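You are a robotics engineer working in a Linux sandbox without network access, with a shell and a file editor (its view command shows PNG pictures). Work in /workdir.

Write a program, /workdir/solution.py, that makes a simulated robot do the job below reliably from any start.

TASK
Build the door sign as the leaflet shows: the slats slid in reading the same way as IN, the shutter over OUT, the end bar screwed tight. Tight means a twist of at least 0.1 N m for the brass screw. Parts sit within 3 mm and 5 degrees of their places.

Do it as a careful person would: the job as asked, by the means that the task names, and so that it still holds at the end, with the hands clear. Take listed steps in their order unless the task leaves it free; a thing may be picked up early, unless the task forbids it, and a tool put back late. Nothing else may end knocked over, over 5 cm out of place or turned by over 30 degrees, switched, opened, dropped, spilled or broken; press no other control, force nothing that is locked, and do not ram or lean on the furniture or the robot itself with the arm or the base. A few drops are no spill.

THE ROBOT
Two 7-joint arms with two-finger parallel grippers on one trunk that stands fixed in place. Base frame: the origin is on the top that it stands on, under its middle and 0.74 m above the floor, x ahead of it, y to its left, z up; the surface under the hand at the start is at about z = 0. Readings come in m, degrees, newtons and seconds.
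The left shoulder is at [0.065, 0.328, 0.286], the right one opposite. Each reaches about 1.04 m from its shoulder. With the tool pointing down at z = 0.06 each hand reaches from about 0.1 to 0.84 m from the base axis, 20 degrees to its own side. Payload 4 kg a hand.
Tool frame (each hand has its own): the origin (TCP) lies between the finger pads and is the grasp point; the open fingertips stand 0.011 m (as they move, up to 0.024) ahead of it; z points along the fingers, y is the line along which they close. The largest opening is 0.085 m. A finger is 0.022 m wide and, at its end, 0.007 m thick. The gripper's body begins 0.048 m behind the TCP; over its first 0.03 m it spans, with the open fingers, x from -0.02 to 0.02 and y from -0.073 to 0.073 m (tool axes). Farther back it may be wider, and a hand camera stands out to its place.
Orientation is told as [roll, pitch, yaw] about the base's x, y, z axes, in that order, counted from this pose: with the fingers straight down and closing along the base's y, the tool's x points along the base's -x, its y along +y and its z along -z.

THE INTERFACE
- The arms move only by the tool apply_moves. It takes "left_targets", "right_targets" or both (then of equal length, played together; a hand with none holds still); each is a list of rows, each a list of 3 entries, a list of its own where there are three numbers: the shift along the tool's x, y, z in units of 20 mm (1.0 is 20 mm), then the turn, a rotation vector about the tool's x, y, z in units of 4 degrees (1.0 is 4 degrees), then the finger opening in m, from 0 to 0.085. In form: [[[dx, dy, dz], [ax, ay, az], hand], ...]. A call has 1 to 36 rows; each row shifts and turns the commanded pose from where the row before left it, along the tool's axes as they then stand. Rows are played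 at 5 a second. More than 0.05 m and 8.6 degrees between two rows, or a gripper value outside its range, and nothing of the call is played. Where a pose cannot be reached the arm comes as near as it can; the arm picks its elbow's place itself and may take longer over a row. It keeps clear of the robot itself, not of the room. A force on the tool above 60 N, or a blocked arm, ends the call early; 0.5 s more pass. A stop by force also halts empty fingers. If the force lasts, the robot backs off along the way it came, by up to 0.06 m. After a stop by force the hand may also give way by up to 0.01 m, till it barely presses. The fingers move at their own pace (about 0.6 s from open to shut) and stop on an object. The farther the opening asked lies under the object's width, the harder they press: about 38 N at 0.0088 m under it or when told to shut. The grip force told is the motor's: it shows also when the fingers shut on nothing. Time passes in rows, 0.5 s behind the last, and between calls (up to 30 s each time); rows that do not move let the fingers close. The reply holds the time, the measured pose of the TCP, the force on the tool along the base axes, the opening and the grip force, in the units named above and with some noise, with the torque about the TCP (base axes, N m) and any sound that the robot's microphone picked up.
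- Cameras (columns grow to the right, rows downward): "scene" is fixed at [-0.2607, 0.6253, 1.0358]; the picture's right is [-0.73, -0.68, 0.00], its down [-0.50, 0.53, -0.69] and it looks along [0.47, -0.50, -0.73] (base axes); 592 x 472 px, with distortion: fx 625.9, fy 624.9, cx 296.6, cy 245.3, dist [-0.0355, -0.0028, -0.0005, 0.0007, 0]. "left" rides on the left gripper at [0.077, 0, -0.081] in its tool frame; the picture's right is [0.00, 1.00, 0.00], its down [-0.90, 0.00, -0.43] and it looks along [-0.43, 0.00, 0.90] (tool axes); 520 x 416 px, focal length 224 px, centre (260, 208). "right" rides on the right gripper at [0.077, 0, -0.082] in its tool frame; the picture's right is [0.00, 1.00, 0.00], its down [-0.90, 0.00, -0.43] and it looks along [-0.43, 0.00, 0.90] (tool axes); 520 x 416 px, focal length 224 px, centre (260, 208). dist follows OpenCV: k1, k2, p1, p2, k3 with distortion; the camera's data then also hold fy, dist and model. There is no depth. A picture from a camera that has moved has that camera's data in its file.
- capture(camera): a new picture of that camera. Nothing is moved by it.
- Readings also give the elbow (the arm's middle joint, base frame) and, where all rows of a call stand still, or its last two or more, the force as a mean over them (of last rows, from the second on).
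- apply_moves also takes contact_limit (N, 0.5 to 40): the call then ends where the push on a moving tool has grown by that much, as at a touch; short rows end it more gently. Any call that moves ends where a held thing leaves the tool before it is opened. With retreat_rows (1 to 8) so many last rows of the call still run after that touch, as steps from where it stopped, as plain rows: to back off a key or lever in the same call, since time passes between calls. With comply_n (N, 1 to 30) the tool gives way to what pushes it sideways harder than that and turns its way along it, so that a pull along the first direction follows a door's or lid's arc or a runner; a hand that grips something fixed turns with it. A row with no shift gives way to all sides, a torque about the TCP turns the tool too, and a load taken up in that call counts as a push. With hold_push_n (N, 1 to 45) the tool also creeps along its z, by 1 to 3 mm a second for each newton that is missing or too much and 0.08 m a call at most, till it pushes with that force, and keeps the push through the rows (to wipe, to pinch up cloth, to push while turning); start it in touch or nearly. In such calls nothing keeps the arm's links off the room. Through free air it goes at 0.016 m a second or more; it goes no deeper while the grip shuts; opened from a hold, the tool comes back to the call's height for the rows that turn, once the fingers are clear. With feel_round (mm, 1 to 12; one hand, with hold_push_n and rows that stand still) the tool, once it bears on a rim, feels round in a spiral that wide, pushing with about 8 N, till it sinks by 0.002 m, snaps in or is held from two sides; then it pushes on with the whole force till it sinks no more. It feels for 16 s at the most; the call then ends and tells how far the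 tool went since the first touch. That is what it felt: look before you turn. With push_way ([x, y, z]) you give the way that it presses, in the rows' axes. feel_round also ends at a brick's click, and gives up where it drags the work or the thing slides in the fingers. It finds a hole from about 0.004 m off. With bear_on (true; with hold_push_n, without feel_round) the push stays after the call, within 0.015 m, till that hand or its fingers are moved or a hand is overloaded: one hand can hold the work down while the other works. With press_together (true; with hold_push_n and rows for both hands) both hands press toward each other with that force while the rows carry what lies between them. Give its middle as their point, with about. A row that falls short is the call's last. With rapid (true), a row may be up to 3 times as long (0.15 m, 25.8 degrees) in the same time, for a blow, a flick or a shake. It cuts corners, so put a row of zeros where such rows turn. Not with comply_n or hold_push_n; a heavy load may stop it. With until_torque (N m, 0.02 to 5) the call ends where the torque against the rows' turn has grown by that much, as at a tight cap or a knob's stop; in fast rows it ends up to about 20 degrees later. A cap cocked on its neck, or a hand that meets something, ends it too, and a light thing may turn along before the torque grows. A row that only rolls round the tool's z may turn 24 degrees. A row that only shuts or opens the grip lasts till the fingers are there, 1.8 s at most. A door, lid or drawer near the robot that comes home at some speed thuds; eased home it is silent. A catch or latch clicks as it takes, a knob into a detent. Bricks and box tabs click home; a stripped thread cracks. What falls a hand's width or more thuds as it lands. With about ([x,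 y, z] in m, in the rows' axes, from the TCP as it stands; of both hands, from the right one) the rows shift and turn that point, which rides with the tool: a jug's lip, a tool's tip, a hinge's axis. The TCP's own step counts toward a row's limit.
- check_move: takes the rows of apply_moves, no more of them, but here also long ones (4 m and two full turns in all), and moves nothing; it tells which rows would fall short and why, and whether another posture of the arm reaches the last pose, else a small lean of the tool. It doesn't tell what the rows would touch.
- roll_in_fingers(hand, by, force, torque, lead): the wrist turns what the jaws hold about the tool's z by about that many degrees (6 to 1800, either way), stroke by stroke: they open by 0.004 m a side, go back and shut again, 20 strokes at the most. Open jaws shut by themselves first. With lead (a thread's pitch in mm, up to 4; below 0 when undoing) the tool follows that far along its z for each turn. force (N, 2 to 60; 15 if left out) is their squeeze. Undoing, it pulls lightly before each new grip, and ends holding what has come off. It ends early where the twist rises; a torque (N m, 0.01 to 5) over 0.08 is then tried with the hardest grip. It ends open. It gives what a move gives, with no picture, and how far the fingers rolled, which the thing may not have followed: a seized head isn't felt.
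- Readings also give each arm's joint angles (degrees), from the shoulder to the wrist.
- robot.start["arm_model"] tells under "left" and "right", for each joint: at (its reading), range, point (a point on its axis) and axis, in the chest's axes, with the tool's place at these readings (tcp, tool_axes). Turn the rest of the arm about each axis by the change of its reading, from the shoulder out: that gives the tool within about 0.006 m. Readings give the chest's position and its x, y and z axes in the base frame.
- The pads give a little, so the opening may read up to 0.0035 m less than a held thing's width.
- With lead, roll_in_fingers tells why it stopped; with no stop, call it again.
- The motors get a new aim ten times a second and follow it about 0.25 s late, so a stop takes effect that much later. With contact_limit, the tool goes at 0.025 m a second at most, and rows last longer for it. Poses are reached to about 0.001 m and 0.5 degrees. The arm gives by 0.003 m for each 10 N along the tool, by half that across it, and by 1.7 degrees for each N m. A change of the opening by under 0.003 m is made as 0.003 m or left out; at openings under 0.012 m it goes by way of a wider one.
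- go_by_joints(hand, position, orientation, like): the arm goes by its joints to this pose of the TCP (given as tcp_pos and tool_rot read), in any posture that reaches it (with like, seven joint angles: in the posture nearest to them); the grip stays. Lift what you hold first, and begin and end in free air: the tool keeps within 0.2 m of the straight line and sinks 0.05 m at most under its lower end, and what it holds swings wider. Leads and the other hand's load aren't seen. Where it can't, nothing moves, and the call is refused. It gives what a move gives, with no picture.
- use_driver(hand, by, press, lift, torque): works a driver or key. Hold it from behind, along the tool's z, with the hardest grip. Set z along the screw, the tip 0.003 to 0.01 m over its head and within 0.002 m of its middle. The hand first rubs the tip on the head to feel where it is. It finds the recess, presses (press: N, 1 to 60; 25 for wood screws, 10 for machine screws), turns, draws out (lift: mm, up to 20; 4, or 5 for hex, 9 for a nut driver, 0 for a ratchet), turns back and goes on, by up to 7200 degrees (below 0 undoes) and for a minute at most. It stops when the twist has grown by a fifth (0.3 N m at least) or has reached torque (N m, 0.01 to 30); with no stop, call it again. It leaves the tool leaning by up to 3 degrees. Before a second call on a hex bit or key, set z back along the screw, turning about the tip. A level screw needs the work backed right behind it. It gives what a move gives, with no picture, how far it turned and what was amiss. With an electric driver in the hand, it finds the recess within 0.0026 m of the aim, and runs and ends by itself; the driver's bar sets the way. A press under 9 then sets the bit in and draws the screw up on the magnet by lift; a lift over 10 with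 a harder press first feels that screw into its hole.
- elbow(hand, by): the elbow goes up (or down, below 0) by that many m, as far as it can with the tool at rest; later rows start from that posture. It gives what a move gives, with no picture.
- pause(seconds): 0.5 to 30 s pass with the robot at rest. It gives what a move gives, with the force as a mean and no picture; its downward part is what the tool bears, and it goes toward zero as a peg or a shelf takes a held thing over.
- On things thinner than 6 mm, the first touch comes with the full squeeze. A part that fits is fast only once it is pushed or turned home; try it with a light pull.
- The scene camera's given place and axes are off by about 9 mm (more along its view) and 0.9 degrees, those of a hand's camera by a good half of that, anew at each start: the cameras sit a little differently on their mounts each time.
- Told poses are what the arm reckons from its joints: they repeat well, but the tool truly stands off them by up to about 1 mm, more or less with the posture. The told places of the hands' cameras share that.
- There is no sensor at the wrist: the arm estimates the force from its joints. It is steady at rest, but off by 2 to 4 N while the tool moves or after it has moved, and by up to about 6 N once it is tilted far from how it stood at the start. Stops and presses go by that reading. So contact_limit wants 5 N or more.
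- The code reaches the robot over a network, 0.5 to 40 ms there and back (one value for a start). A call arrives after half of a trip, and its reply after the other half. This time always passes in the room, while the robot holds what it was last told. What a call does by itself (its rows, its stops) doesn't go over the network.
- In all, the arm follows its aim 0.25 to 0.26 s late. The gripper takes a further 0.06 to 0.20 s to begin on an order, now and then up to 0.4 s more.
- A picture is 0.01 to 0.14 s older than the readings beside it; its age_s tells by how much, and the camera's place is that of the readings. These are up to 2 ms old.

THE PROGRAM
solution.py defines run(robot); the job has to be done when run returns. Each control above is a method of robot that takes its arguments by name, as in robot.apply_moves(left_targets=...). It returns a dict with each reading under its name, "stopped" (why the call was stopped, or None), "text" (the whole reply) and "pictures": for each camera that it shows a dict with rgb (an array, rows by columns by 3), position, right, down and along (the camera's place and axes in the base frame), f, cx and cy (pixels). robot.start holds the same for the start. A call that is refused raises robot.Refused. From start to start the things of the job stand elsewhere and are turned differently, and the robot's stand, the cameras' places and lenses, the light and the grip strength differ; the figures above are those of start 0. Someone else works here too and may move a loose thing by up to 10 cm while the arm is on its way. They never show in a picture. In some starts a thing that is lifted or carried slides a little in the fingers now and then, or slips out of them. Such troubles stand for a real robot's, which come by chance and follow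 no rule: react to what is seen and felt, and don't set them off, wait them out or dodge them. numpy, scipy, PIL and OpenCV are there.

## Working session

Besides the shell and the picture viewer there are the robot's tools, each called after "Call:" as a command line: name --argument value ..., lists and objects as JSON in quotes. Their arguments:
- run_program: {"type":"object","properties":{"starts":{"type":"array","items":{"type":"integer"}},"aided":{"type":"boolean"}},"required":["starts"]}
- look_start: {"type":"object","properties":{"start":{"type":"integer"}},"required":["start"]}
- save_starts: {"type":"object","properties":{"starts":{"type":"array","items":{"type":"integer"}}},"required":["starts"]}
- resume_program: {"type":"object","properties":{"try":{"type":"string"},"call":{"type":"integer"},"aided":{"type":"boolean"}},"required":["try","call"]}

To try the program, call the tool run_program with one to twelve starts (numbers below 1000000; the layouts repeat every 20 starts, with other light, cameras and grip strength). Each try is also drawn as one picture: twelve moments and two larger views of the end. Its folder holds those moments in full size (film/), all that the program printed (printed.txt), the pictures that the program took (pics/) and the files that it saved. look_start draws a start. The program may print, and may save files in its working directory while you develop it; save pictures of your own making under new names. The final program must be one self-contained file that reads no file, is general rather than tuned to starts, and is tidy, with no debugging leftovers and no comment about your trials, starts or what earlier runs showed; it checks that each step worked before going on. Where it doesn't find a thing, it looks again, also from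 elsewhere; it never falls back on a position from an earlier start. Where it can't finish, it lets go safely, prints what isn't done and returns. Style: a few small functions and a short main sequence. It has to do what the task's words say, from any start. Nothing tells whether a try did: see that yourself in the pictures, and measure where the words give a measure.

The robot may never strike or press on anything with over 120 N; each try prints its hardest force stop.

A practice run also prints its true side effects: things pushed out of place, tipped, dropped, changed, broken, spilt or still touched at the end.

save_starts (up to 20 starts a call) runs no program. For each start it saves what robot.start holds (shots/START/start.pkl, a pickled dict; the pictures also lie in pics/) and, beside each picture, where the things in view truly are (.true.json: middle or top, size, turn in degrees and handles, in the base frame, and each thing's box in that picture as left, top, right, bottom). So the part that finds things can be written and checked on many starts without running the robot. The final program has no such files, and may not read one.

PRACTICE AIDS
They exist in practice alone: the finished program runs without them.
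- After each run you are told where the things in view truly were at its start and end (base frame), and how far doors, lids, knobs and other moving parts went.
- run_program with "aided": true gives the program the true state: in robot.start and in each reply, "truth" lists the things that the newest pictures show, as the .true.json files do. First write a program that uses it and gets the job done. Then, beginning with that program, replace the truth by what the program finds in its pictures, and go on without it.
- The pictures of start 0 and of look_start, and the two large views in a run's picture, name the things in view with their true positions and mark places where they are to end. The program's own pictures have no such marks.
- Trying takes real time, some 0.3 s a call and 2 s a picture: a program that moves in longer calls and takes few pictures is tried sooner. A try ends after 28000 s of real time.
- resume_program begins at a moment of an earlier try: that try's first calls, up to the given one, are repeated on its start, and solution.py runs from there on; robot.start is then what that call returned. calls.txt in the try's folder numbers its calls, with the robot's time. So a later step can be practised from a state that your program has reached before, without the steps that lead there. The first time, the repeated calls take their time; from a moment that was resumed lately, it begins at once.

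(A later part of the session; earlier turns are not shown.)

```bash
cd /workdir; cat dev/log.py; cat dev/lg.sh; cat dev/resume.py; cat dev/ed.py; ls runs | tail -20
```

```text
import builtins, pickle, time, traceback
_L = open('log.txt', 'w'); _T = {}; _N = [0]; _D = [0]; _V = []; _H = []; _NOW = [0]
_NAMES = {'board': 'door sign board', 'screw': 'brass screw', 'screwdriver': 'cross screwdriver'}
def log(*a): builtins.print('%4d %4.0f' % (_N[0], _NOW[0]), ' ' * _D[0], *a, file=_L, flush=True)
def _p(p): return '(%.1f,%.1f,%.1f,%.1f%s)' % (*p[:3, 3] * 1e3, heading(p), ' p%.0f' % np.degrees(np.arcsin(p[2, 0])) if abs(p[2, 0]) > .02 else '')
def _s(x):
    if isinstance(x, (Thing,)): return x.name
    if isinstance(x, Arm): return x.side[0].upper()
    if isinstance(x, View): return 'v%d' % x.n
    if isinstance(x, Hands): return ''
    if isinstance(x, np.ndarray): return _p(x) if x.shape == (4, 4) else '' if x.size > 20 else str(np.round(x, 3).tolist())
    if isinstance(x, (float, np.floating)): return '%.4g' % x
    if isinstance(x, (list, tuple)): return '[' + ','.join(map(_s, x)) + ']' if len(x) < 5 else '[%d]' % len(x)
    return '' if callable(x) else str(x)
def _true(th):
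    t = _T.get(_NAMES.get(th.name, th.name))
    if t: return frame(*t['centre'], t['yaw'] + (90 if th.name == 'end bar' else 0))
def _err(th):
    T = _true(th)
    if T is None or th.pose is None: return '' if th.pose is None else _p(th.pose)
    d = np.linalg.inv(th.pose @ frame(.011 * (th.top < .005))) @ T
    return _p(th.pose) + ' true' + _p(d) + (' standing' if th.top > .02 else ' facedown' if th.face_down else '') + ' tilt%s' % _T[_NAMES.get(th.name, th.name)].get('tilt')
def _wrap(owner, name, enter=True, extra=None):
    f = getattr(owner, name) if owner else globals()[name]
    def g(*a, **k):
        head = name + ' ' + ' '.join(_s(x) for x in a)
        if enter: log(head)
        _D[0] += 1
        try: r = f(*a, **k)
        finally: _D[0] -= 1
        if r is not None or extra: log(name if enter else head, '->', _s(r), extra(*a) if extra else '')
        return r
    setattr(owner, name, g) if owner else globals().__setitem__(name, g)
def _inboard():
    B = _true(_H[0].board)
    return '' if B is None else ' '.join(th.name[:2] + _p(np.linalg.inv(frame(*B[:2, 3], 0, heading(B))) @ _true(th)) for th in _H[0].things[1:] if _true(th) is not None and np.linalg.norm((_true(th) - B)[:2, 3]) < .17)
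def _tru(arm):
    r = arm.reply; s = ' Fz%.0f Mz%.2f tip%.1f' % (r[arm.side + '_ft_force'][2], r[arm.side + '_moment'][2], (arm.pose @ arm.held @ DRIVER_LYING)[2, 3] * 1e3)
    if 'brass screw' not in _T: return s
    B = _T['door sign board']; S = _T['brass screw']; D = _T['cross screwdriver']
    return s + ' screw %.0f z%.0f foot %.0f' % (wrap(S['yaw'] - B['yaw']), S['centre'][2] * 1e3, D['foot_top_z'][0] * 1e3)
def _heldtrue(h, arm, v):
    T = _true(arm.load); P = arm.pose @ arm.held
    return (_s([screw_length(v) * 1e3, screw_length(arm.reference) * 1e3]) if arm.load.name == 'screw' else '') + str(np.round(creep(arm.reference, v, arm.load, arm.held), 2).tolist()) + ('' if T is None else ' true' + _p(np.linalg.inv(P) @ T) + ' tilt %s' % _T[_NAMES.get(arm.load.name, arm.load.name)].get('tilt'))
_wrap(Hands, 'close_on', False, lambda h, a, *r: 'w%.1f f%.1f' % (a.width * 1e3, a.reply[a.side + '_gripper_force']))
for _n in ('survey', 'find', 'pick', 'carry', 'lay', 'turn_over', 'fetch', 'feel', 'clear_lane', 'shove'): _wrap(Hands, _n)
_wrap(Hands, 'inspect', False, lambda *a: _inboard())
_wrap(Hands, 'calibrate', True, lambda h, a: _s(a.mount * 1e3) + _err(h.board))
_wrap(Hands, 'locate', False, lambda h, v, th, *a: _err(th))
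_wrap(Hands, 'confirm', False, lambda h, v, th: 's%.2f ' % _SH[-1] + _err(th))
_wrap(Hands, 'follow', False, lambda h, v: 's%.2f ' % max(_SH[-8:]) + _err(h.board) + (_tru(v[0].arm) if v[0].arm.load is h.things[6] else ''))
_wrap(Hands, 'steady', False, _heldtrue)
_wrap(Hands, 'shift', False)
_wrap(Arm, 'untangle', False, lambda a: a.side)
_anchor = Arm.anchor
def _anchor2(a):
    q = a.reply[a.side + '_joint angles']
    if abs(q[2]) > 45 or q[5] < 0: log('posture', a.side, np.round(q).astype(int).tolist())
    _anchor(a)
Arm.anchor = _anchor2
_pa = Hands.put_aside
def _pa2(h, arm, *a):
    if arm.load: log('put_aside', arm.load.name)
    return _pa(h, arm, *a)
Hands.put_aside = _pa2
_route = Bench.route
def _route2(b, arm, goal):
    r = _route(b, arm, goal)
    if r[0].any() or r[1]: log('route', _s(r))
    return r
Bench.route = _route2
for _n in ('start_in_track', 'push_home', 'set_bar', 'lift_out', 'stand_screw', 'tighten', 'roll_down', 'roll_over', 'gauge_tip', 'drive', 'stroke', 'put_back'): _wrap(None, _n)
_hole = dark_spot
def dark_spot(v, p, *a):
    r = _hole(v, p, *a); log('hole', _s(v), None if r is None else _s((np.linalg.inv(p) @ r)[:2, 3] * 1e3)); return r
_SH = []; _refine = refine
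def refine(*a, **k):
    r = _refine(*a, **k); _SH.append(r[1]); return r
_look = Hands.look
def _look2(h, arm):
    v = _look(h, arm); v.n = _N[0]
    _V.append(dict(n=v.n, side=arm.side, pose=arm.pose, width=arm.width, mount=arm.mount, lever=arm.lever, held=arm.held, load=arm.load and arm.load.name, truth=dict(_T), poses={t.name: t.pose for t in h.things}))
    pickle.dump(_V, open('views.pkl', 'wb')); return v
Hands.look = _look2
_init = Hands.__init__
def _init2(h, robot): _init(h, robot); _H.append(h)
Hands.__init__ = _init2
_play = Arm.play
def _play2(arm, poses, **k):
    n0 = _N[0]; r = _play(arm, poses, **k)
    if _N[0] - n0 > -(-len(poses) // 36) and r: log('settled', _s((arm.pose - arm.aim)[:3, 3] * 1e3), np.round(arm.reply[arm.side + '_joint angles']).astype(int).tolist())
    if not r and 'torque' in str(arm.stopped): log('firm', 'w%.1f' % (arm.width * 1e3), arm.reply[arm.side + '_gripper_force'], arm.reply[arm.side + '_moment'][2])
    elif not r and 'as much as was asked' in str(arm.stopped): log('touch', arm.side[0], _s(np.round((arm.pose - poses[-1])[:3, 3] * 1e3, 1)), 'tip %.1f' % ((arm.pose[2, 3] - fingertip(arm.width)) * 1e3), 'w%.1f' % (arm.width * 1e3))
    elif not r: log('!', arm.side[0], 'wanted', _p(poses[-1]), 'at', _p(arm.pose), 'w%.1f' % (arm.width * 1e3), arm.stopped, np.round(arm.reply[arm.side + '_joint angles']).astype(int).tolist() if not arm.stopped else '')
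    return r
Arm.play = _play2
class _Robot:
    def __init__(self, robot): self.r, self.start, self.Refused = robot, robot.start, robot.Refused
    def __getattr__(self, name):
        def call(**k):
            r = getattr(self.r, name)(**k); _N[0] += 1; _NOW[0] = r.get('time', _NOW[0])
            for t in r.get('truth') or (): _T[t['name']] = t
            if name == 'roll_in_fingers': log('roll', r.get('fingers rolled'), 'xyz', r[k['hand'] + '_tcp_pos'], 'q7', r[k['hand'] + '_joint angles'][6], r['stopped'] or '', *[l for l in r['text'].split('\n') if 'sound' in l][:3])
            return r
        return call
_run = run
def run(robot):
    for t in robot.start.get('truth') or (): _T[t['name']] = t
    try: _run(_Robot(robot))
    except Exception: log(traceback.format_exc()); raise
    log('END', _inboard())
#!/bin/bash
# lg.sh RUN from to : compact log
awk -v a=${2:-0} -v b=${3:-99999} '$1>=a && $1<=b' /workdir/runs/$1/log.txt | sed -E 's/; the commanded pose.*//; s/\((right|left) hand\)//; s/-0\.0([,)])/0\1/g; s/\.0([,)])/\1/g; s/the force on the tool changed by as much as was asked/TOUCH/; s/ +/ /g; s/^ //; s/ -> True/ OK/; s/ -> False/ NO/' | cut -c1-${W:-170}


import json as _json, glob as _glob, types as _types
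def _restore(robot):
    """Rebuilds the program's state from an earlier logged try."""
    cfg = _json.load(open('/workdir/dev/resume.json'))
    runs = cfg['runs']
    start = int(runs[0].split('start')[1].split('_')[0])
    first = pickle.load(open('/workdir/shots/%d/start.pkl' % (start % 20), 'rb'))
    real = robot.start
    robot.start = {**first, **{k: v for k, v in real.items() if k != 'pictures'}}
    hands = Hands(robot)
    d = '/workdir/runs/' + runs[0]
    V = pickle.load(open(d + '/views.pkl', 'rb'))
    files = [f for f in sorted(_glob.glob(d + '/pics/*.png'), key=lambda f: int(f.split('/')[-1].split('_')[0])) if not f.split('/')[-1].startswith('000_')][-len(V):]
    past = [v for v in V if v['n'] <= cfg['call']]
    for arm in hands.arms:
        mine = [v for v in past if v['side'] == arm.side]
        arm.mount, arm.lever = mine[-1]['mount'], mine[-1]['lever']
        arm.opening = 0.0 if arm.width < 0.002 else arm.width
        arm.parked = arm.polar(arm.pose)[0] < 0.19
    views = []
    k = next(i for i, v in enumerate(V) if v['poses']['screw'] is not None)
    for v, f in zip(V[:k], files):
        j = _json.load(open(f[:-4] + '.json')); j = j.get('camera', j) if isinstance(j.get('camera'), dict) else j
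        j['rgb'] = cv2.imread(f)[..., ::-1].copy()
        views.append(View(_types.SimpleNamespace(pose=v['pose'], width=v['width'], mount=V[k]['mount'] * 0, lever=v['lever'], load=None), j))
    T = [v['truth']['cross screwdriver'] for v in past if 'cross screwdriver' in v['truth']][-1]
    for v in V: v['poses'].setdefault('screwdriver', frame(*T['centre'][:2], 0, T['yaw']))
    for t in hands.things: t.pose = V[k]['poses'][t.name]
    hands.bench = Bench(views, hands.things, hands.arms)
    for t in hands.things:
        t.pose = past[-1]['poses'][t.name]
        t.fitted = t.pose is None or t.name in cfg.get('fitted', ())
        if t.fitted: t.pose = None
    hands.arms = [arm for arm in hands.arms if arm.polar(hands.board.pose)[0] < 0.85]
    _N[0] = cfg['call']
    return hands
def _show(arm, tag=''):
    r = arm.reply
    log(tag, _p(arm.pose), 'tip %.2f' % ((arm.pose[2, 3] - fingertip(arm.width)) * 1e3), 'err', _s((arm.pose - arm.aim)[:3, 3] * 1e3), 'F', r[arm.side + '_ft_force'], 'M', r[arm.side + '_moment'], 'w%.1f' % (arm.width * 1e3), r[arm.side + '_gripper_force'], 'q7', r[arm.side + '_joint angles'][6], (r['stopped'] or '')[:60])
def run(robot):
    for t in robot.start.get('truth') or (): _T[t['name']] = t
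    hands = _restore(_Robot(robot))
    try: trial(hands)
    except Exception: log(traceback.format_exc())
    log('END', _inboard())
def sub(path, old, new, count=1):
    path='/workdir/dev/'+path; s=open(path).read(); assert old in s, (path, old[:60]); open(path,'w').write(s.replace(old,new,count))
def between(path, a, b, new):
    path='/workdir/dev/'+path; s=open(path).read(); i=s.index(a); j=s.index(b,i) if b else len(s); open(path,'w').write(s[:i]+new+s[j:])
P1,P2,P3,P4,P5='p1_arm.py','p2_see.py','p3_bench.py','p4_hands.py','p5_job.py'
052_start6
053_start1
054_start1
055_start1
056_start1
056_start14
057_start1
058_start1
059_start0
059_start11
059_start12
059_start13
059_start15
059_start16
059_start2
059_start3
059_start4
059_start5
059_start8
059_start9
```

```bash
cd /workdir; grep -n "tighten" runs/059_start2/log.txt | head; n=$(grep "tighten" runs/059_start2/log.txt | head -1 | awk '{print $1}'); W=210 dev/lg.sh 059_start2 $n | grep -v -E "confirm|hole v|follow" | head -70; echo; n=$(grep "roll_down" runs/059_start4/log.txt | head -1 | awk '{print $1}'); W=200 dev/lg.sh 059_start4 $n | grep -v -E "confirm|hole v|follow" | head -150
```

```text
194: 274  725  tighten  screwdriver
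274 725 inspect 0.07 0 -> v274 na(-20.2,35.3,22,0) ho(-20,-0.7,22,0) sh(-59.8,-36.1,27,180) en(70.1,-0.6,18,-90) sc(70.1,-0.6,17,45)
274 725 tighten screwdriver
274 725 fetch screwdriver 
274 725 shift screwdriver [698] -> [0.6272,R,(-45,0,27.5,0),(319.1,279.3,0,150)] 
274 725 pick R screwdriver (-45,0,27.5,0)
274 725 posture right [37, 46, -46, 88, 36, 61, 86]
276 729 locate [v276] screwdriver [0.352, 0.271] 0.13 OK (352.8,271.3,0,120.7) true(2.3,0.7,15,0.3) tilt0
281 735 close_on R screwdriver (-45,0,27.5,0) OK w33.1 f24.5
281 735 pick OK 
281 735 lay R (319.1,279.3,0,150)
281 735 carry R (357.9,256.9,26.7,150)
283 739 carry OK 
287 744 pick R screwdriver (-78.6,0,23.4,0.0 p55)
289 747 locate [v289] screwdriver [0.319, 0.279] 0.13 OK (320.1,278.8,0,149.9) true(1.1,0.4,15,0.1) tilt0
294 754 close_on R screwdriver (-78.6,0,23.4,0.0 p55) OK w33.6 f24.7
294 754 pick OK 
294 754 carry R (306.8,140.8,181.9,-17.3 p-32)
296 762 carry OK 
297 762 steady R v297 OK [[2.5, 0.63], [-0.25, 0.2], [1, 0.69], [-5.25, -0.13], [-6.75, 0.1]] true(0.7,0,14.2,-28.6 p86) tilt 87
297 762 fetch -> [R,(129,22.9,102,-15.0 p-87)] 
297 762 gauge_tip R (129,22.9,102,-15.0 p-87)
299 767 touch r [0.7, 0.5, 7.4] tip 158.3 w33.6
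301 768 gauge_tip OK 
301 768 drive R
304 775 stroke R (209.2,125.4,0,-17.4)
306 780 touch r [-0.2, -1.7, 6.3] tip 188.6 w33.6
308 783 settled [-0.329, -0.33, 2.8] [56, 48, -6, 61, -15, 97, -38]
311 787 settled [0.263, 0.484, 2.8] [55, 45, -5, 65, -19, 94, -42]
334 812 stroke NO 
336 816 stroke R (209.5,125.5,0,-17.4)
338 822 touch r [-0.6, -0.1, 6.1] tip 188.4 w33.6
364 852 stroke NO 
366 856 stroke R (209.2,125,0,-17.4)
368 862 touch r [-0.1, 0.3, 5.9] tip 188.1 w33.1
370 865 settled [0.437, 0.218, 2.853] [56, 48, -7, 61, -15, 97, -37]
373 869 settled [0.429, 0.331, 2.853] [54, 45, -6, 65, -18, 93, -42]
376 873 settled [0.78, 0.19, 2.653] [53, 43, -5, 70, -21, 89, -46]
395 894 stroke OK 
395 894 drive OK 
395 894 put_aside screwdriver
395 894 lay R (318.6,260.3,0,150)
395 894 carry R (386.2,221.1,24.4,150.0 p54)
395 894 route [[0, -8, 0, 0, 0.0],True]
397 902 ! r wanted (386.2,221.1,69.9,150.0 p54) at (388.7,191.5,120.1,115.1 p40) w33.1 stopped in row 30 : the arm was blocked (upper arm on something outside)
397 902 carry NO 
397 902 put_aside screwdriver
397 902 lay R (348.6,230.3,0,150)
397 902 carry R (416.2,191.1,24.4,150.0 p54)
399 906 ! r wanted (388.7,191.5,120.1,115.1 p40) at (395,183,112.3,113.2 p39) w33.1 None [11, 60, -54, 88, 15, 32, 62]
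399 906 carry NO 
399 906 END na(-19.8,35.7,22,0) ho(-19.4,0,22,0) sh(-59.8,-36.2,27,-180) en(70.6,-0.3,18,-90) sc(70.6,-0.3,17,-121)

266 548 feel -> 0.03518 
266 548 roll_down 
271 558 touch l [0.2, -0.1, 3.1] tip 26.1 w20.1
275 576 roll 180.0 xyz [0.1784, 0.0812, 0.0512] q7 36.7 
278 591 roll 180.0 xyz [0.1783, 0.0819, 0.0533] q7 41.5 
281 608 roll 180.0 xyz [0.1795, 0.08, 0.0525] q7 41.7 
284 634 roll 180.0 xyz [0.1793, 0.0806, 0.0511] q7 49.1 
287 652 roll 180.0 xyz [0.1804, 0.0804, 0.0528] q7 42.5 
290 668 roll 180.0 xyz [0.1795, 0.0812, 0.052] q7 43.0 
293 685 roll 180.0 xyz [0.1793, 0.0806, 0.054] q7 43.8 
296 701 roll 180.0 xyz [0.1788, 0.0807, 0.0526] q7 42.9 
299 718 roll 180.0 xyz [0.1792, 0.0809, 0.0515] q7 43.0 
302 746 roll 180.0 xyz [0.1791, 0.0809, 0.0512] q7 45.5 
305 756 roll 0.0 xyz [0.1797, 0.0808, 0.054] q7 -71.3 the grip shut on nothing
308 776 roll 2.0 xyz [0.1779, 0.0807, 0.0542] q7 -66.7 it turns too hard, or the strokes slip, at about 0.02 N m
312 780 inspect 0.07 0 -> v312 na(-19.8,35.7,22,0) ho(-20.4,-0.2,22,0) sh(-59.8,-36.2,27,180) en(69.6,-0.5,18,90) sc(69.6,-0.5,17,75)
312 780 tighten screwdriver
312 780 fetch screwdriver 
312 780 shift screwdriver [800] -> [1.307,R,(-40.6,0,26.7,180.0 p20),(433.2,59,0,-60)] 
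312 780 pick R screwdriver (-40.6,0,26.7,180.0 p20)
317 798 settled [-1.96, -0.087, 0.8] [95, -14, 16, 135, 5, 58, -98]
319 801 settled [-1.796, 0.3, 1.3] [92, 2, 20, 122, -1, 56, -88]
322 806 locate [v322] screwdriver [0.235, 0.342] 0.13 OK (234.5,342,0,-144.5) true(0.4,-0.3,15,0.5) tilt0
327 812 close_on R screwdriver (-40.6,0,26.7,180.0 p20) OK w33.2 f20.4
327 812 pick OK 
327 812 lay R (433.2,59,0,-60)
327 812 carry R (413,94,27.2,120.0 p20)
327 812 route [[0.05, 0, 0, 0, 0.0],True]
329 820 carry OK 
333 826 pick R screwdriver (-78.6,0,23.4,0.0 p55)
333 826 route [[0.1, 0, 0, 0, 0.0],False]
335 832 locate [v335] screwdriver [0.433, 0.059] 0.13 OK (433.7,57.9,0,-60.8) true(1.4,0.6,15,0.8) tilt0
340 839 close_on R screwdriver (-78.6,0,23.4,0.0 p55) OK w33.7 f21.2
340 839 pick OK 
340 839 carry R (186.5,-15,181.9,-26.8 p-32)
340 839 route [[-0.05, 0, 0, 0, 0.0],False]
342 848 carry OK 
343 848 steady R v343 OK [[-0.25, 0.8], [0, 0.33], [0.75, 0.94], [0, 0.35], [0.5, 0.58]] true(0.9,0.2,15.6,71.4 p80) tilt 87
343 848 fetch -> [R,(137.1,9,102,75.0 p-87)] 
343 848 gauge_tip R (137.1,9,102,75.0 p-87)
345 852 touch r [0.8, -0.3, 8.3] tip 158.5 w33.7
347 854 gauge_tip OK 
347 854 drive R
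350 860 stroke R (178.4,80.5,0,-27.1)
352 866 touch r [-0.5, 0.1, 4.1] tip 186.6 w33.7
354 869 settled [0.078, 0.3, 2.792] [64, 38, 11, 80, -26, 89, -34]
357 873 settled [0.136, 0.134, 2.692] [63, 36, 12, 85, -30, 85, -38]
360 878 settled [0.127, 0.107, 2.792] [63, 34, 13, 89, -33, 82, -42]
363 882 settled [0.355, 0.299, 2.592] [62, 31, 14, 93, -36, 78, -45]
366 886 settled [0.323, 0.891, 2.592] [62, 29, 16, 98, -38, 74, -49]
369 890 settled [0.528, 0.465, 2.592] [63, 26, 17, 102, -41, 69, -53]
376 899 settled [0.814, 0.986, 1.592] [66, 19, 19, 115, -49, 54, -66]
379 903 settled [1.104, 0.403, 1.692] [67, 16, 20, 119, -52, 48, -72]
386 913 stroke NO 
388 919 settled [0.401, 1.311, -1.134] [66, 40, 9, 73, -24, 95, -33]
389 919 stroke R (179,80.1,0,-27.1)
391 925 touch r [0.7, 1.3, 3.0] tip 185.4 w32.8
393 928 settled [0.416, 0.503, 2.466] [63, 38, 10, 80, -26, 89, -34]
396 932 settled [0.274, 0.737, 2.366] [62, 36, 11, 84, -29, 85, -38]
399 937 settled [-0.035, 0.31, 2.466] [62, 33, 12, 89, -32, 81, -42]
402 940 settled [0.394, 0.302, 2.366] [61, 31, 14, 93, -35, 78, -45]
405 944 settled [1.161, 0.395, 2.166] [61, 29, 15, 98, -38, 74, -49]
408 948 settled [1.166, 0.268, 2.366] [62, 26, 16, 102, -41, 69, -53]
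411 953 settled [1.104, 0.304, 2.066] [62, 24, 17, 106, -44, 65, -57]
414 956 settled [0.969, -0.117, 2.166] [63, 21, 18, 111, -46, 60, -61]
417 960 settled [1.253, 0.289, 2.166] [64, 19, 18, 115, -49, 54, -66]
420 964 settled [1.242, 0.406, 2.266] [66, 16, 19, 119, -52, 49, -71]
423 968 settled [1.625, 0.02, 2.166] [68, 14, 19, 122, -54, 43, -77]
426 972 settled [1.385, -0.181, 2.266] [71, 11, 19, 126, -55, 36, -84]
429 976 stroke NO 
431 980 stroke R (178.9,80.2,0,-27.1)
433 986 touch r [0.4, -0.2, 5.5] tip 187.9 w32.5
435 989 settled [0.462, 0.633, 2.712] [63, 38, 9, 80, -26, 89, -35]
438 993 settled [1.12, 0.567, 2.812] [62, 36, 10, 84, -29, 86, -39]
461 1018 stroke NO 
463 1022 stroke R (179,79.8,0,-27.1)
465 1028 touch r [1, 0.4, 5.7] tip 188.1 w32.5
467 1031 settled [0.333, -0.096, 2.627] [62, 38, 8, 80, -26, 89, -35]
470 1035 settled [0.391, 0.438, 2.427] [61, 36, 10, 84, -29, 86, -39]
473 1038 settled [0.882, 0.11, 2.127] [61, 34, 11, 88, -32, 82, -42]
476 1042 settled [0.711, 0.203, 2.027] [60, 31, 12, 93, -35, 78, -46]
481 1048 settled [0.583, -0.631, 2.127] [61, 26, 14, 102, -40, 69, -54]
484 1052 settled [0.321, -0.096, 1.927] [61, 24, 15, 106, -43, 65, -58]
497 1066 stroke NO 
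499 1070 stroke R (176.5,78.9,0,-27.1)
501 1076 touch r [0.8, 0.2, 5.0] tip 187.3 w32.0
503 1079 settled [0.611, 0.257, 2.85] [62, 38, 8, 80, -26, 89, -35]
506 1083 settled [0.469, 0.391, 2.95] [61, 36, 9, 84, -28, 85, -39]
509 1087 settled [0.36, 0.264, 2.55] [60, 34, 10, 89, -31, 82, -43]
512 1091 settled [-0.112, 0.556, 2.65] [60, 31, 11, 93, -34, 78, -47]
515 1095 settled [0.756, 0.649, 2.35] [60, 29, 12, 98, -37, 74, -51]
518 1098 settled [-0.039, -0.178, 2.45] [60, 26, 14, 102, -40, 69, -54]
521 1102 settled [0.899, -0.442, 2.35] [60, 24, 14, 107, -43, 65, -58]
524 1106 settled [0.864, 0.537, 1.15] [62, 21, 15, 111, -46, 59, -62]
535 1120 stroke NO 
537 1124 stroke R (175.8,79,0,-27.1)
539 1130 touch r [0.5, 0.1, 4.6] tip 186.9 w32.0
541 1133 settled [0.209, 0.323, 2.611] [62, 38, 7, 80, -25, 89, -36]
544 1136 settled [0.267, 0.457, 2.711] [61, 36, 8, 84, -28, 86, -40]
547 1140 settled [0.458, 0.63, 2.311] [60, 34, 9, 88, -31, 82, -43]
550 1144 settled [0.487, -0.378, 2.511] [59, 31, 10, 93, -34, 78, -47]
553 1148 settled [0.354, 0.014, 2.611] [60, 29, 12, 97, -37, 74, -51]
556 1152 settled [0.659, -0.012, 2.211] [60, 26, 13, 102, -40, 69, -55]
559 1156 settled [1.097, 0.323, 2.111] [60, 24, 14, 106, -42, 65, -59]
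562 1160 settled [0.763, -0.297, 2.011] [61, 21, 14, 111, -46, 60, -63]
573 1173 stroke NO 
575 1177 stroke R (175.1,78.7,0,-27.1)
577 1183 touch r [0.8, 0.7, 4.0] tip 186.3 w32.0
603 1210 stroke NO 
605 1214 stroke R (175.8,77.3,0,-27.1)
633 1250 stroke NO 
633 1250 drive NO 
633 1250 put_aside screwdriver
633 1250 lay R (225,358.5,0,150)
633 1250 carry R (292.2,318.1,22.9,150.0 p55)
633 1250 route [[-0.1, -28, 0, 55.802, 0.0],True]
635 1254 settled [0.983, -0.315, -1.834] [70, 11, 19, 122, -50, 42, -86]
638 1270 ! r wanted (292.2,318.1,68.4,150.0 p55) at (289.8,314.8,60.4,148.1 p56) w32.0 None [39, 82, -38, 40, -17, 74, 106]
638 1270 carry OK 
646 1281 inspect 0.07 0 -> v646 na(-19.7,36,22,0) ho(-19,0.8,22,0) sh(-59.4,-35.8,27,180) en(70.6,0.5,18,90) sc(70.9,-0.5,17,-66)
646 1281 fetch screwdriver 
646 1281 pick R screwdriver (-78.6,0,23.4,0.0 p55)
648 1286 locate [v648] screwdriver [0.225, 0.359] 0.13 OK (225.7,355.1,0,148.3) true(0.2,-0.9,15,0.7) tilt0
653 1292 close_on R screwdriver (-78.6,0,23.4,0.0 p55) OK w33.7 f20.7
653 1292 pick OK 
653 1292 carry R (175.1,-9.6,181.9,43.9 p-32)
653 1292 route [[0, -16, 0, 26.149, 0.0],False]
655 1299 ! r wanted (175.1,-9.6,206.2,43.9 p-32) at (353.1,78,168.6,103.1 p9) w0.0 stopped in row 19 : the held thing left the tool
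655 1299 find screwdriver
665 1311 locate [v659,v662,v665] screwdriver [0.353, 0.078] 0.25 0.22 True OK (352.1,142.5,0,110.8) true(2,-1.7,15,-0.8) tilt22
665 1311 carry NO 
665 1311 pick R screwdriver (-78.6,0,23.4,0.0 p55)
665 1311 route [[0, -28, 0, 44.887, 0.0],False]
667 1321 locate [v667] screwdriver [0.352, 0.142] 0.13 OK (351.7,143.9,0,110.9) true(0.6,-1.7,15,-0.9) tilt22
672 1327 close_on R screwdriver (-78.6,0,23.4,0.0 p55) OK w33.7 f20.7
672 1327 pick OK 
672 1327 carry R (174.1,-9,181.9,43.6 p-32)
672 1327 route [[0, -8, 0, 0, 0.0],False]
674 1335 carry OK 
675 1335 steady R v675 OK [[-2.5, 0.46], [-2.75, 0.12], [1.25, 0.83], [-8, -0.02], [8, 0.04]] true(-0.2,-0.8,15.1,-48.0 p85) tilt 87
675 1335 fetch -> [R,(149.9,14.3,102,150.0 p-87)] 
675 1335 gauge_tip R (149.9,14.3,102,150.0 p-87)
677 1340 touch r [0.4, 0.4, 7.9] tip 159.4 w32.8
679 1342 gauge_tip OK 
679 1342 drive R
682 1348 stroke R (176.2,76.4,0,43.6)
684 1354 touch r [0, 0.5, 3.9] tip 187.3 w32.8
686 1357 settled [-0.714, 0.312, 2.683] [71, 46, -11, 64, 10, 102, 2]
689 1360 settled [0.127, 0.498, 2.883] [70, 46, -10, 64, 6, 102, -3]
692 1364 settled [0.234, 0.455, 2.583] [68, 46, -9, 64, 2, 102, -8]
```

```bash
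cd /workdir; W=260 dev/lg.sh 059_start4 340 1100 | grep -E "stroke|touch|screw -?[0-9]+ z|hole v|drive|gauge|put_|shift|!" | sed -E 's/follow \[v[0-9]+\] OK //; s/true\([^)]*\) standing tilt[0-9]+//; s/true\([^)]*\) tilt[0-9]+//' | awk '/screw -?[0-9]+ z/ {printf "%s/%s/%s ", $(NF-3), $(NF-4), $NF; nl=1; next} {if(nl) print ""; nl=0; print}' | cut -c1-330 | head -150
```

```text
340 839 confirm v340 screwdriver OK s0.77 (433.5,57.6,0,-60.9) 
340 839 close_on R screwdriver (-78.6,0,23.4,0.0 p55) OK w33.7 f21.2
343 848 gauge_tip R (137.1,9,102,75.0 p-87)
345 852 touch r [0.8, -0.3, 8.3] tip 158.5 w33.7
347 854 hole v347 [-0.119, -1.387]
347 854 gauge_tip OK 
347 854 drive R
350 860 hole v350 [4.872, -2.172]
75/screw/41 
350 860 stroke R (178.4,80.5,0,-27.1)
352 866 touch r [-0.5, 0.1, 4.1] tip 186.6 w33.7
75/screw/28 75/screw/28 75/screw/28 75/screw/28 75/screw/28 75/screw/28 73/screw/27 65/screw/27 57/screw/27 49/screw/27 41/screw/27 33/screw/27 
386 913 stroke NO 
389 919 hole v389 [0.684, -0.103]
37/screw/41 
389 919 stroke R (179,80.1,0,-27.1)
391 925 touch r [0.7, 1.3, 3.0] tip 185.4 w32.8
30/screw/27 22/screw/27 13/screw/27 5/screw/27 -2/screw/27 -11/screw/27 -19/screw/27 -27/screw/27 -32/screw/26 -37/screw/26 -45/screw/26 -53/screw/26 
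429 976 stroke NO 
431 980 hole v431 [-0.073, 0.042]
-53/screw/41 
431 980 stroke R (178.9,80.2,0,-27.1)
433 986 touch r [0.4, -0.2, 5.5] tip 187.9 w32.5
-53/screw/29 -53/screw/29 -53/screw/27 -53/screw/27 -53/screw/27 -53/screw/27 -53/screw/27 -53/screw/27 -53/screw/27 -53/screw/27 -53/screw/27 -54/screw/26 
461 1018 stroke NO 
463 1022 hole v463 [0.195, -0.317]
-54/screw/42 
463 1022 stroke R (179,79.8,0,-27.1)
465 1028 touch r [1, 0.4, 5.7] tip 188.1 w32.5
-54/screw/30 -54/screw/30 -54/screw/29 -54/screw/29 -54/screw/29 -54/screw/29 -54/screw/29 -54/screw/28 -54/screw/28 -54/screw/27 -54/screw/27 -54/screw/26 
497 1066 stroke NO 
499 1070 hole v499 [-1.817, -1.888]
-55/screw/41 
499 1070 stroke R (176.5,78.9,0,-27.1)
501 1076 touch r [0.8, 0.2, 5.0] tip 187.3 w32.0
-55/screw/30 -55/screw/30 -55/screw/29 -55/screw/29 -55/screw/29 -55/screw/29 -55/screw/29 -54/screw/28 -54/screw/28 -54/screw/27 -54/screw/27 -55/screw/26 
535 1120 stroke NO 
537 1124 hole v537 [-0.637, -0.288]
-55/screw/43 
537 1124 stroke R (175.8,79,0,-27.1)
539 1130 touch r [0.5, 0.1, 4.6] tip 186.9 w32.0
-55/screw/29 -55/screw/29 -55/screw/29 -55/screw/29 -55/screw/29 -55/screw/29 -55/screw/29 -55/screw/29 -55/screw/28 -55/screw/27 -55/screw/26 -54/screw/26 
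573 1173 stroke NO 
575 1177 hole v575 [-0.529, -0.558]
-54/screw/43 
575 1177 stroke R (175.1,78.7,0,-27.1)
577 1183 touch r [0.8, 0.7, 4.0] tip 186.3 w32.0
-54/screw/27 -54/screw/27 -60/screw/27 -63/screw/27 -66/screw/27 -66/screw/27 -66/screw/26 -66/screw/26 -66/screw/26 -66/screw/26 -66/screw/26 -66/screw/26 
603 1210 stroke NO 
605 1214 hole v605 [1.321, -0.883]
-66/screw/42 
605 1214 stroke R (175.8,77.3,0,-27.1)
-66/screw/25 -66/screw/25 -66/screw/25 -66/screw/25 -66/screw/25 -66/screw/25 -66/screw/25 -66/screw/25 -66/screw/25 -66/screw/25 -66/screw/25 -66/screw/25 
633 1250 stroke NO 
633 1250 drive NO 
633 1250 put_aside screwdriver
638 1270 ! r wanted (292.2,318.1,68.4,150.0 p55) at (289.8,314.8,60.4,148.1 p56) w32.0 None [39, 82, -38, 40, -17, 74, 106]
646 1281 fetch screwdriver 
646 1281 pick R screwdriver (-78.6,0,23.4,0.0 p55)
648 1286 locate [v648] screwdriver [0.225, 0.359] 0.13 OK (225.7,355.1,0,148.3) 
648 1286 confirm v648 screwdriver OK s0.77 (225.7,355.1,0,148.3) 
650 1288 confirm v650 screwdriver OK s0.81 (225.7,355.4,0,148.4) 
653 1292 confirm v653 screwdriver OK s0.72 (225.9,355.4,0,148.4) 
653 1292 close_on R screwdriver (-78.6,0,23.4,0.0 p55) OK w33.7 f20.7
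655 1299 ! r wanted (175.1,-9.6,206.2,43.9 p-32) at (353.1,78,168.6,103.1 p9) w0.0 stopped in row 19 : the held thing left the tool
655 1299 find screwdriver
665 1311 locate [v659,v662,v665] screwdriver [0.353, 0.078] 0.25 0.22 True OK (352.1,142.5,0,110.8) 
665 1311 pick R screwdriver (-78.6,0,23.4,0.0 p55)
667 1321 locate [v667] screwdriver [0.352, 0.142] 0.13 OK (351.7,143.9,0,110.9) 
667 1321 confirm v667 screwdriver OK s0.83 (351.6,143.9,0,110.9) 
669 1323 confirm v669 screwdriver OK s0.73 (352,144.2,0,110.7) 
672 1327 confirm v672 screwdriver OK s0.73 (351.8,145,0,111.8) 
672 1327 close_on R screwdriver (-78.6,0,23.4,0.0 p55) OK w33.7 f20.7
675 1335 gauge_tip R (149.9,14.3,102,150.0 p-87)
677 1340 touch r [0.4, 0.4, 7.9] tip 159.4 w32.8
679 1342 hole v679 [-2.082, 1.09]
679 1342 gauge_tip OK 
679 1342 drive R
682 1348 hole v682 [0.203, -1.435]
-66/screw/42 
682 1348 stroke R (176.2,76.4,0,43.6)
684 1354 touch r [0, 0.5, 3.9] tip 187.3 w32.8
-66/screw/27 -66/screw/27 -66/screw/27 -66/screw/27 -66/screw/27 -66/screw/27 -66/screw/27 -66/screw/27 -66/screw/27 -66/screw/26 -66/screw/26 -67/screw/26 
720 1396 stroke NO 
722 1400 hole v722 [0.687, -1.018]
-67/screw/41 
722 1400 stroke R (177.4,76.1,0,43.6)
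724 1406 touch r [0.1, -1.1, 7.1] tip 190.4 w32.0
-67/screw/28 -67/screw/27 -67/screw/27 -67/screw/27 -67/screw/27 -67/screw/27 -67/screw/27 -67/screw/27 -67/screw/27 -67/screw/27 -67/screw/26 -66/screw/26 
751 1434 stroke NO 
754 1440 hole v754 [-0.683, -1.944]
-67/screw/40 
754 1440 stroke R (178.2,74.2,0,43.6)
757 1447 touch r [0, -1.7, 6.9] tip 190.2 w32.0
-67/screw/30 -67/screw/30 -67/screw/30 -67/screw/30 -67/screw/30 -67/screw/30 -67/screw/30 -67/screw/30 -67/screw/30 -67/screw/30 -67/screw/30 -67/screw/27 
794 1490 stroke NO 
796 1494 hole v796 [-0.614, -2.481]
-67/screw/37 
796 1494 stroke R (179.5,72,0,43.6)
799 1501 touch r [0.8, -1.7, 5.6] tip 188.9 w32.0
-67/screw/26 -67/screw/26 -67/screw/26 -67/screw/25 -67/screw/25 -67/screw/26 -67/screw/25 -67/screw/25 -67/screw/25 -67/screw/25 -67/screw/25 -67/screw/25 
837 1545 stroke NO 
839 1548 hole v839 [-0.087, 0.067]
-67/screw/37 
839 1548 stroke R (179.4,72,0,43.6)
841 1554 touch r [-0.9, -0.7, 5.3] tip 188.6 w32.0
-67/screw/25 -67/screw/25 -67/screw/25 -67/screw/25 -67/screw/25 -67/screw/25 -67/screw/25 -67/screw/25 -67/screw/25 -67/screw/25 -67/screw/25 -67/screw/25 
880 1600 stroke NO 
882 1604 hole v882 [-0.195, -0.087]
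-67/screw/33 
882 1604 stroke R (179.3,71.8,0,43.6)
885 1610 touch r [0.6, -1.5, 10.7] tip 194.0 w32.0
-67/screw/25 -67/screw/25 -67/screw/25 -66/screw/25 -66/screw/25 -66/screw/25 -66/screw/25 -66/screw/25 -66/screw/25 -66/screw/25 -66/screw/25 -66/screw/25 
925 1658 stroke NO 
927 1662 hole v927 [0.301, 0.498]
-66/screw/32 
927 1662 stroke R (179.2,72.4,0,43.6)
929 1666 touch r [0.7, -1.5, 10.5] tip 193.8 w32.0
-66/screw/25 -66/screw/25 -66/screw/25 -66/screw/25 -66/screw/25 -66/screw/25 -66/screw/25 -66/screw/25 -66/screw/25 -66/screw/25 -66/screw/25 -66/screw/25 
968 1713 stroke NO 
970 1717 hole v970 [0.387, 1.449]
-66/screw/32 
970 1717 stroke R (178.5,73.7,0,43.6)
973 1724 touch r [-0.2, -1.7, 10.1] tip 193.4 w32.0
-66/screw/25 -66/screw/25 -66/screw/25 -66/screw/25 -66/screw/25 -66/screw/25 -66/screw/25 -66/screw/25 -66/screw/25 -66/screw/25 -66/screw/25 -66/screw/25 
1011 1770 stroke NO 
1011 1770 drive NO 
1011 1770 put_aside screwdriver
1014 1782 ! r wanted (301.7,309.4,70.8,150.0 p55) at (304.3,305.1,68.3,149.2 p54) w32.0 None [33, 87, -65, 40, 13, 75, 95]
1022 1798 fetch screwdriver 
1022 1798 pick R screwdriver (-78.6,0,23.4,0.0 p55)
1024 1802 locate [v1024] screwdriver [0.233, 0.348] 0.13 OK (223.7,352.6,0,148.8) 
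1024 1802 confirm v1024 screwdriver OK s0.77 (223.7,352.6,0,148.8) 
1026 1804 confirm v1026 screwdriver OK s0.80 (224.4,352.3,0,148.8) 
1029 1808 confirm v1029 screwdriver OK s0.73 (224.4,352.8,0,148.3) 
1029 1808 close_on R screwdriver (-78.6,0,23.4,0.0 p55) OK w33.7 f20.9
1032 1819 gauge_tip R (151,17.1,102,165.0 p-87)
1034 1824 touch r [-0.7, 0.4, 8.4] tip 159.1 w33.7
1036 1826 hole v1036 [-1.217, -0.588]
1036 1826 gauge_tip OK 
1036 1826 drive R
1039 1832 hole v1039 [1.673, -0.329]
-66/screw/41 
1039 1832 stroke R (179,73.5,0,53.2)
1041 1838 touch r [-0.3, 0.6, 3.9] tip 187.0 w33.7
-66/screw/27 -66/screw/26 -66/screw/26 -71/screw/27 -72/screw/27 
1056 1856 stroke OK 
1056 1856 drive OK 
1056 1856 put_aside screwdriver
1068 1884 touch r [0.1, 0.2, 7.9] tip 29.9 w0.0
```

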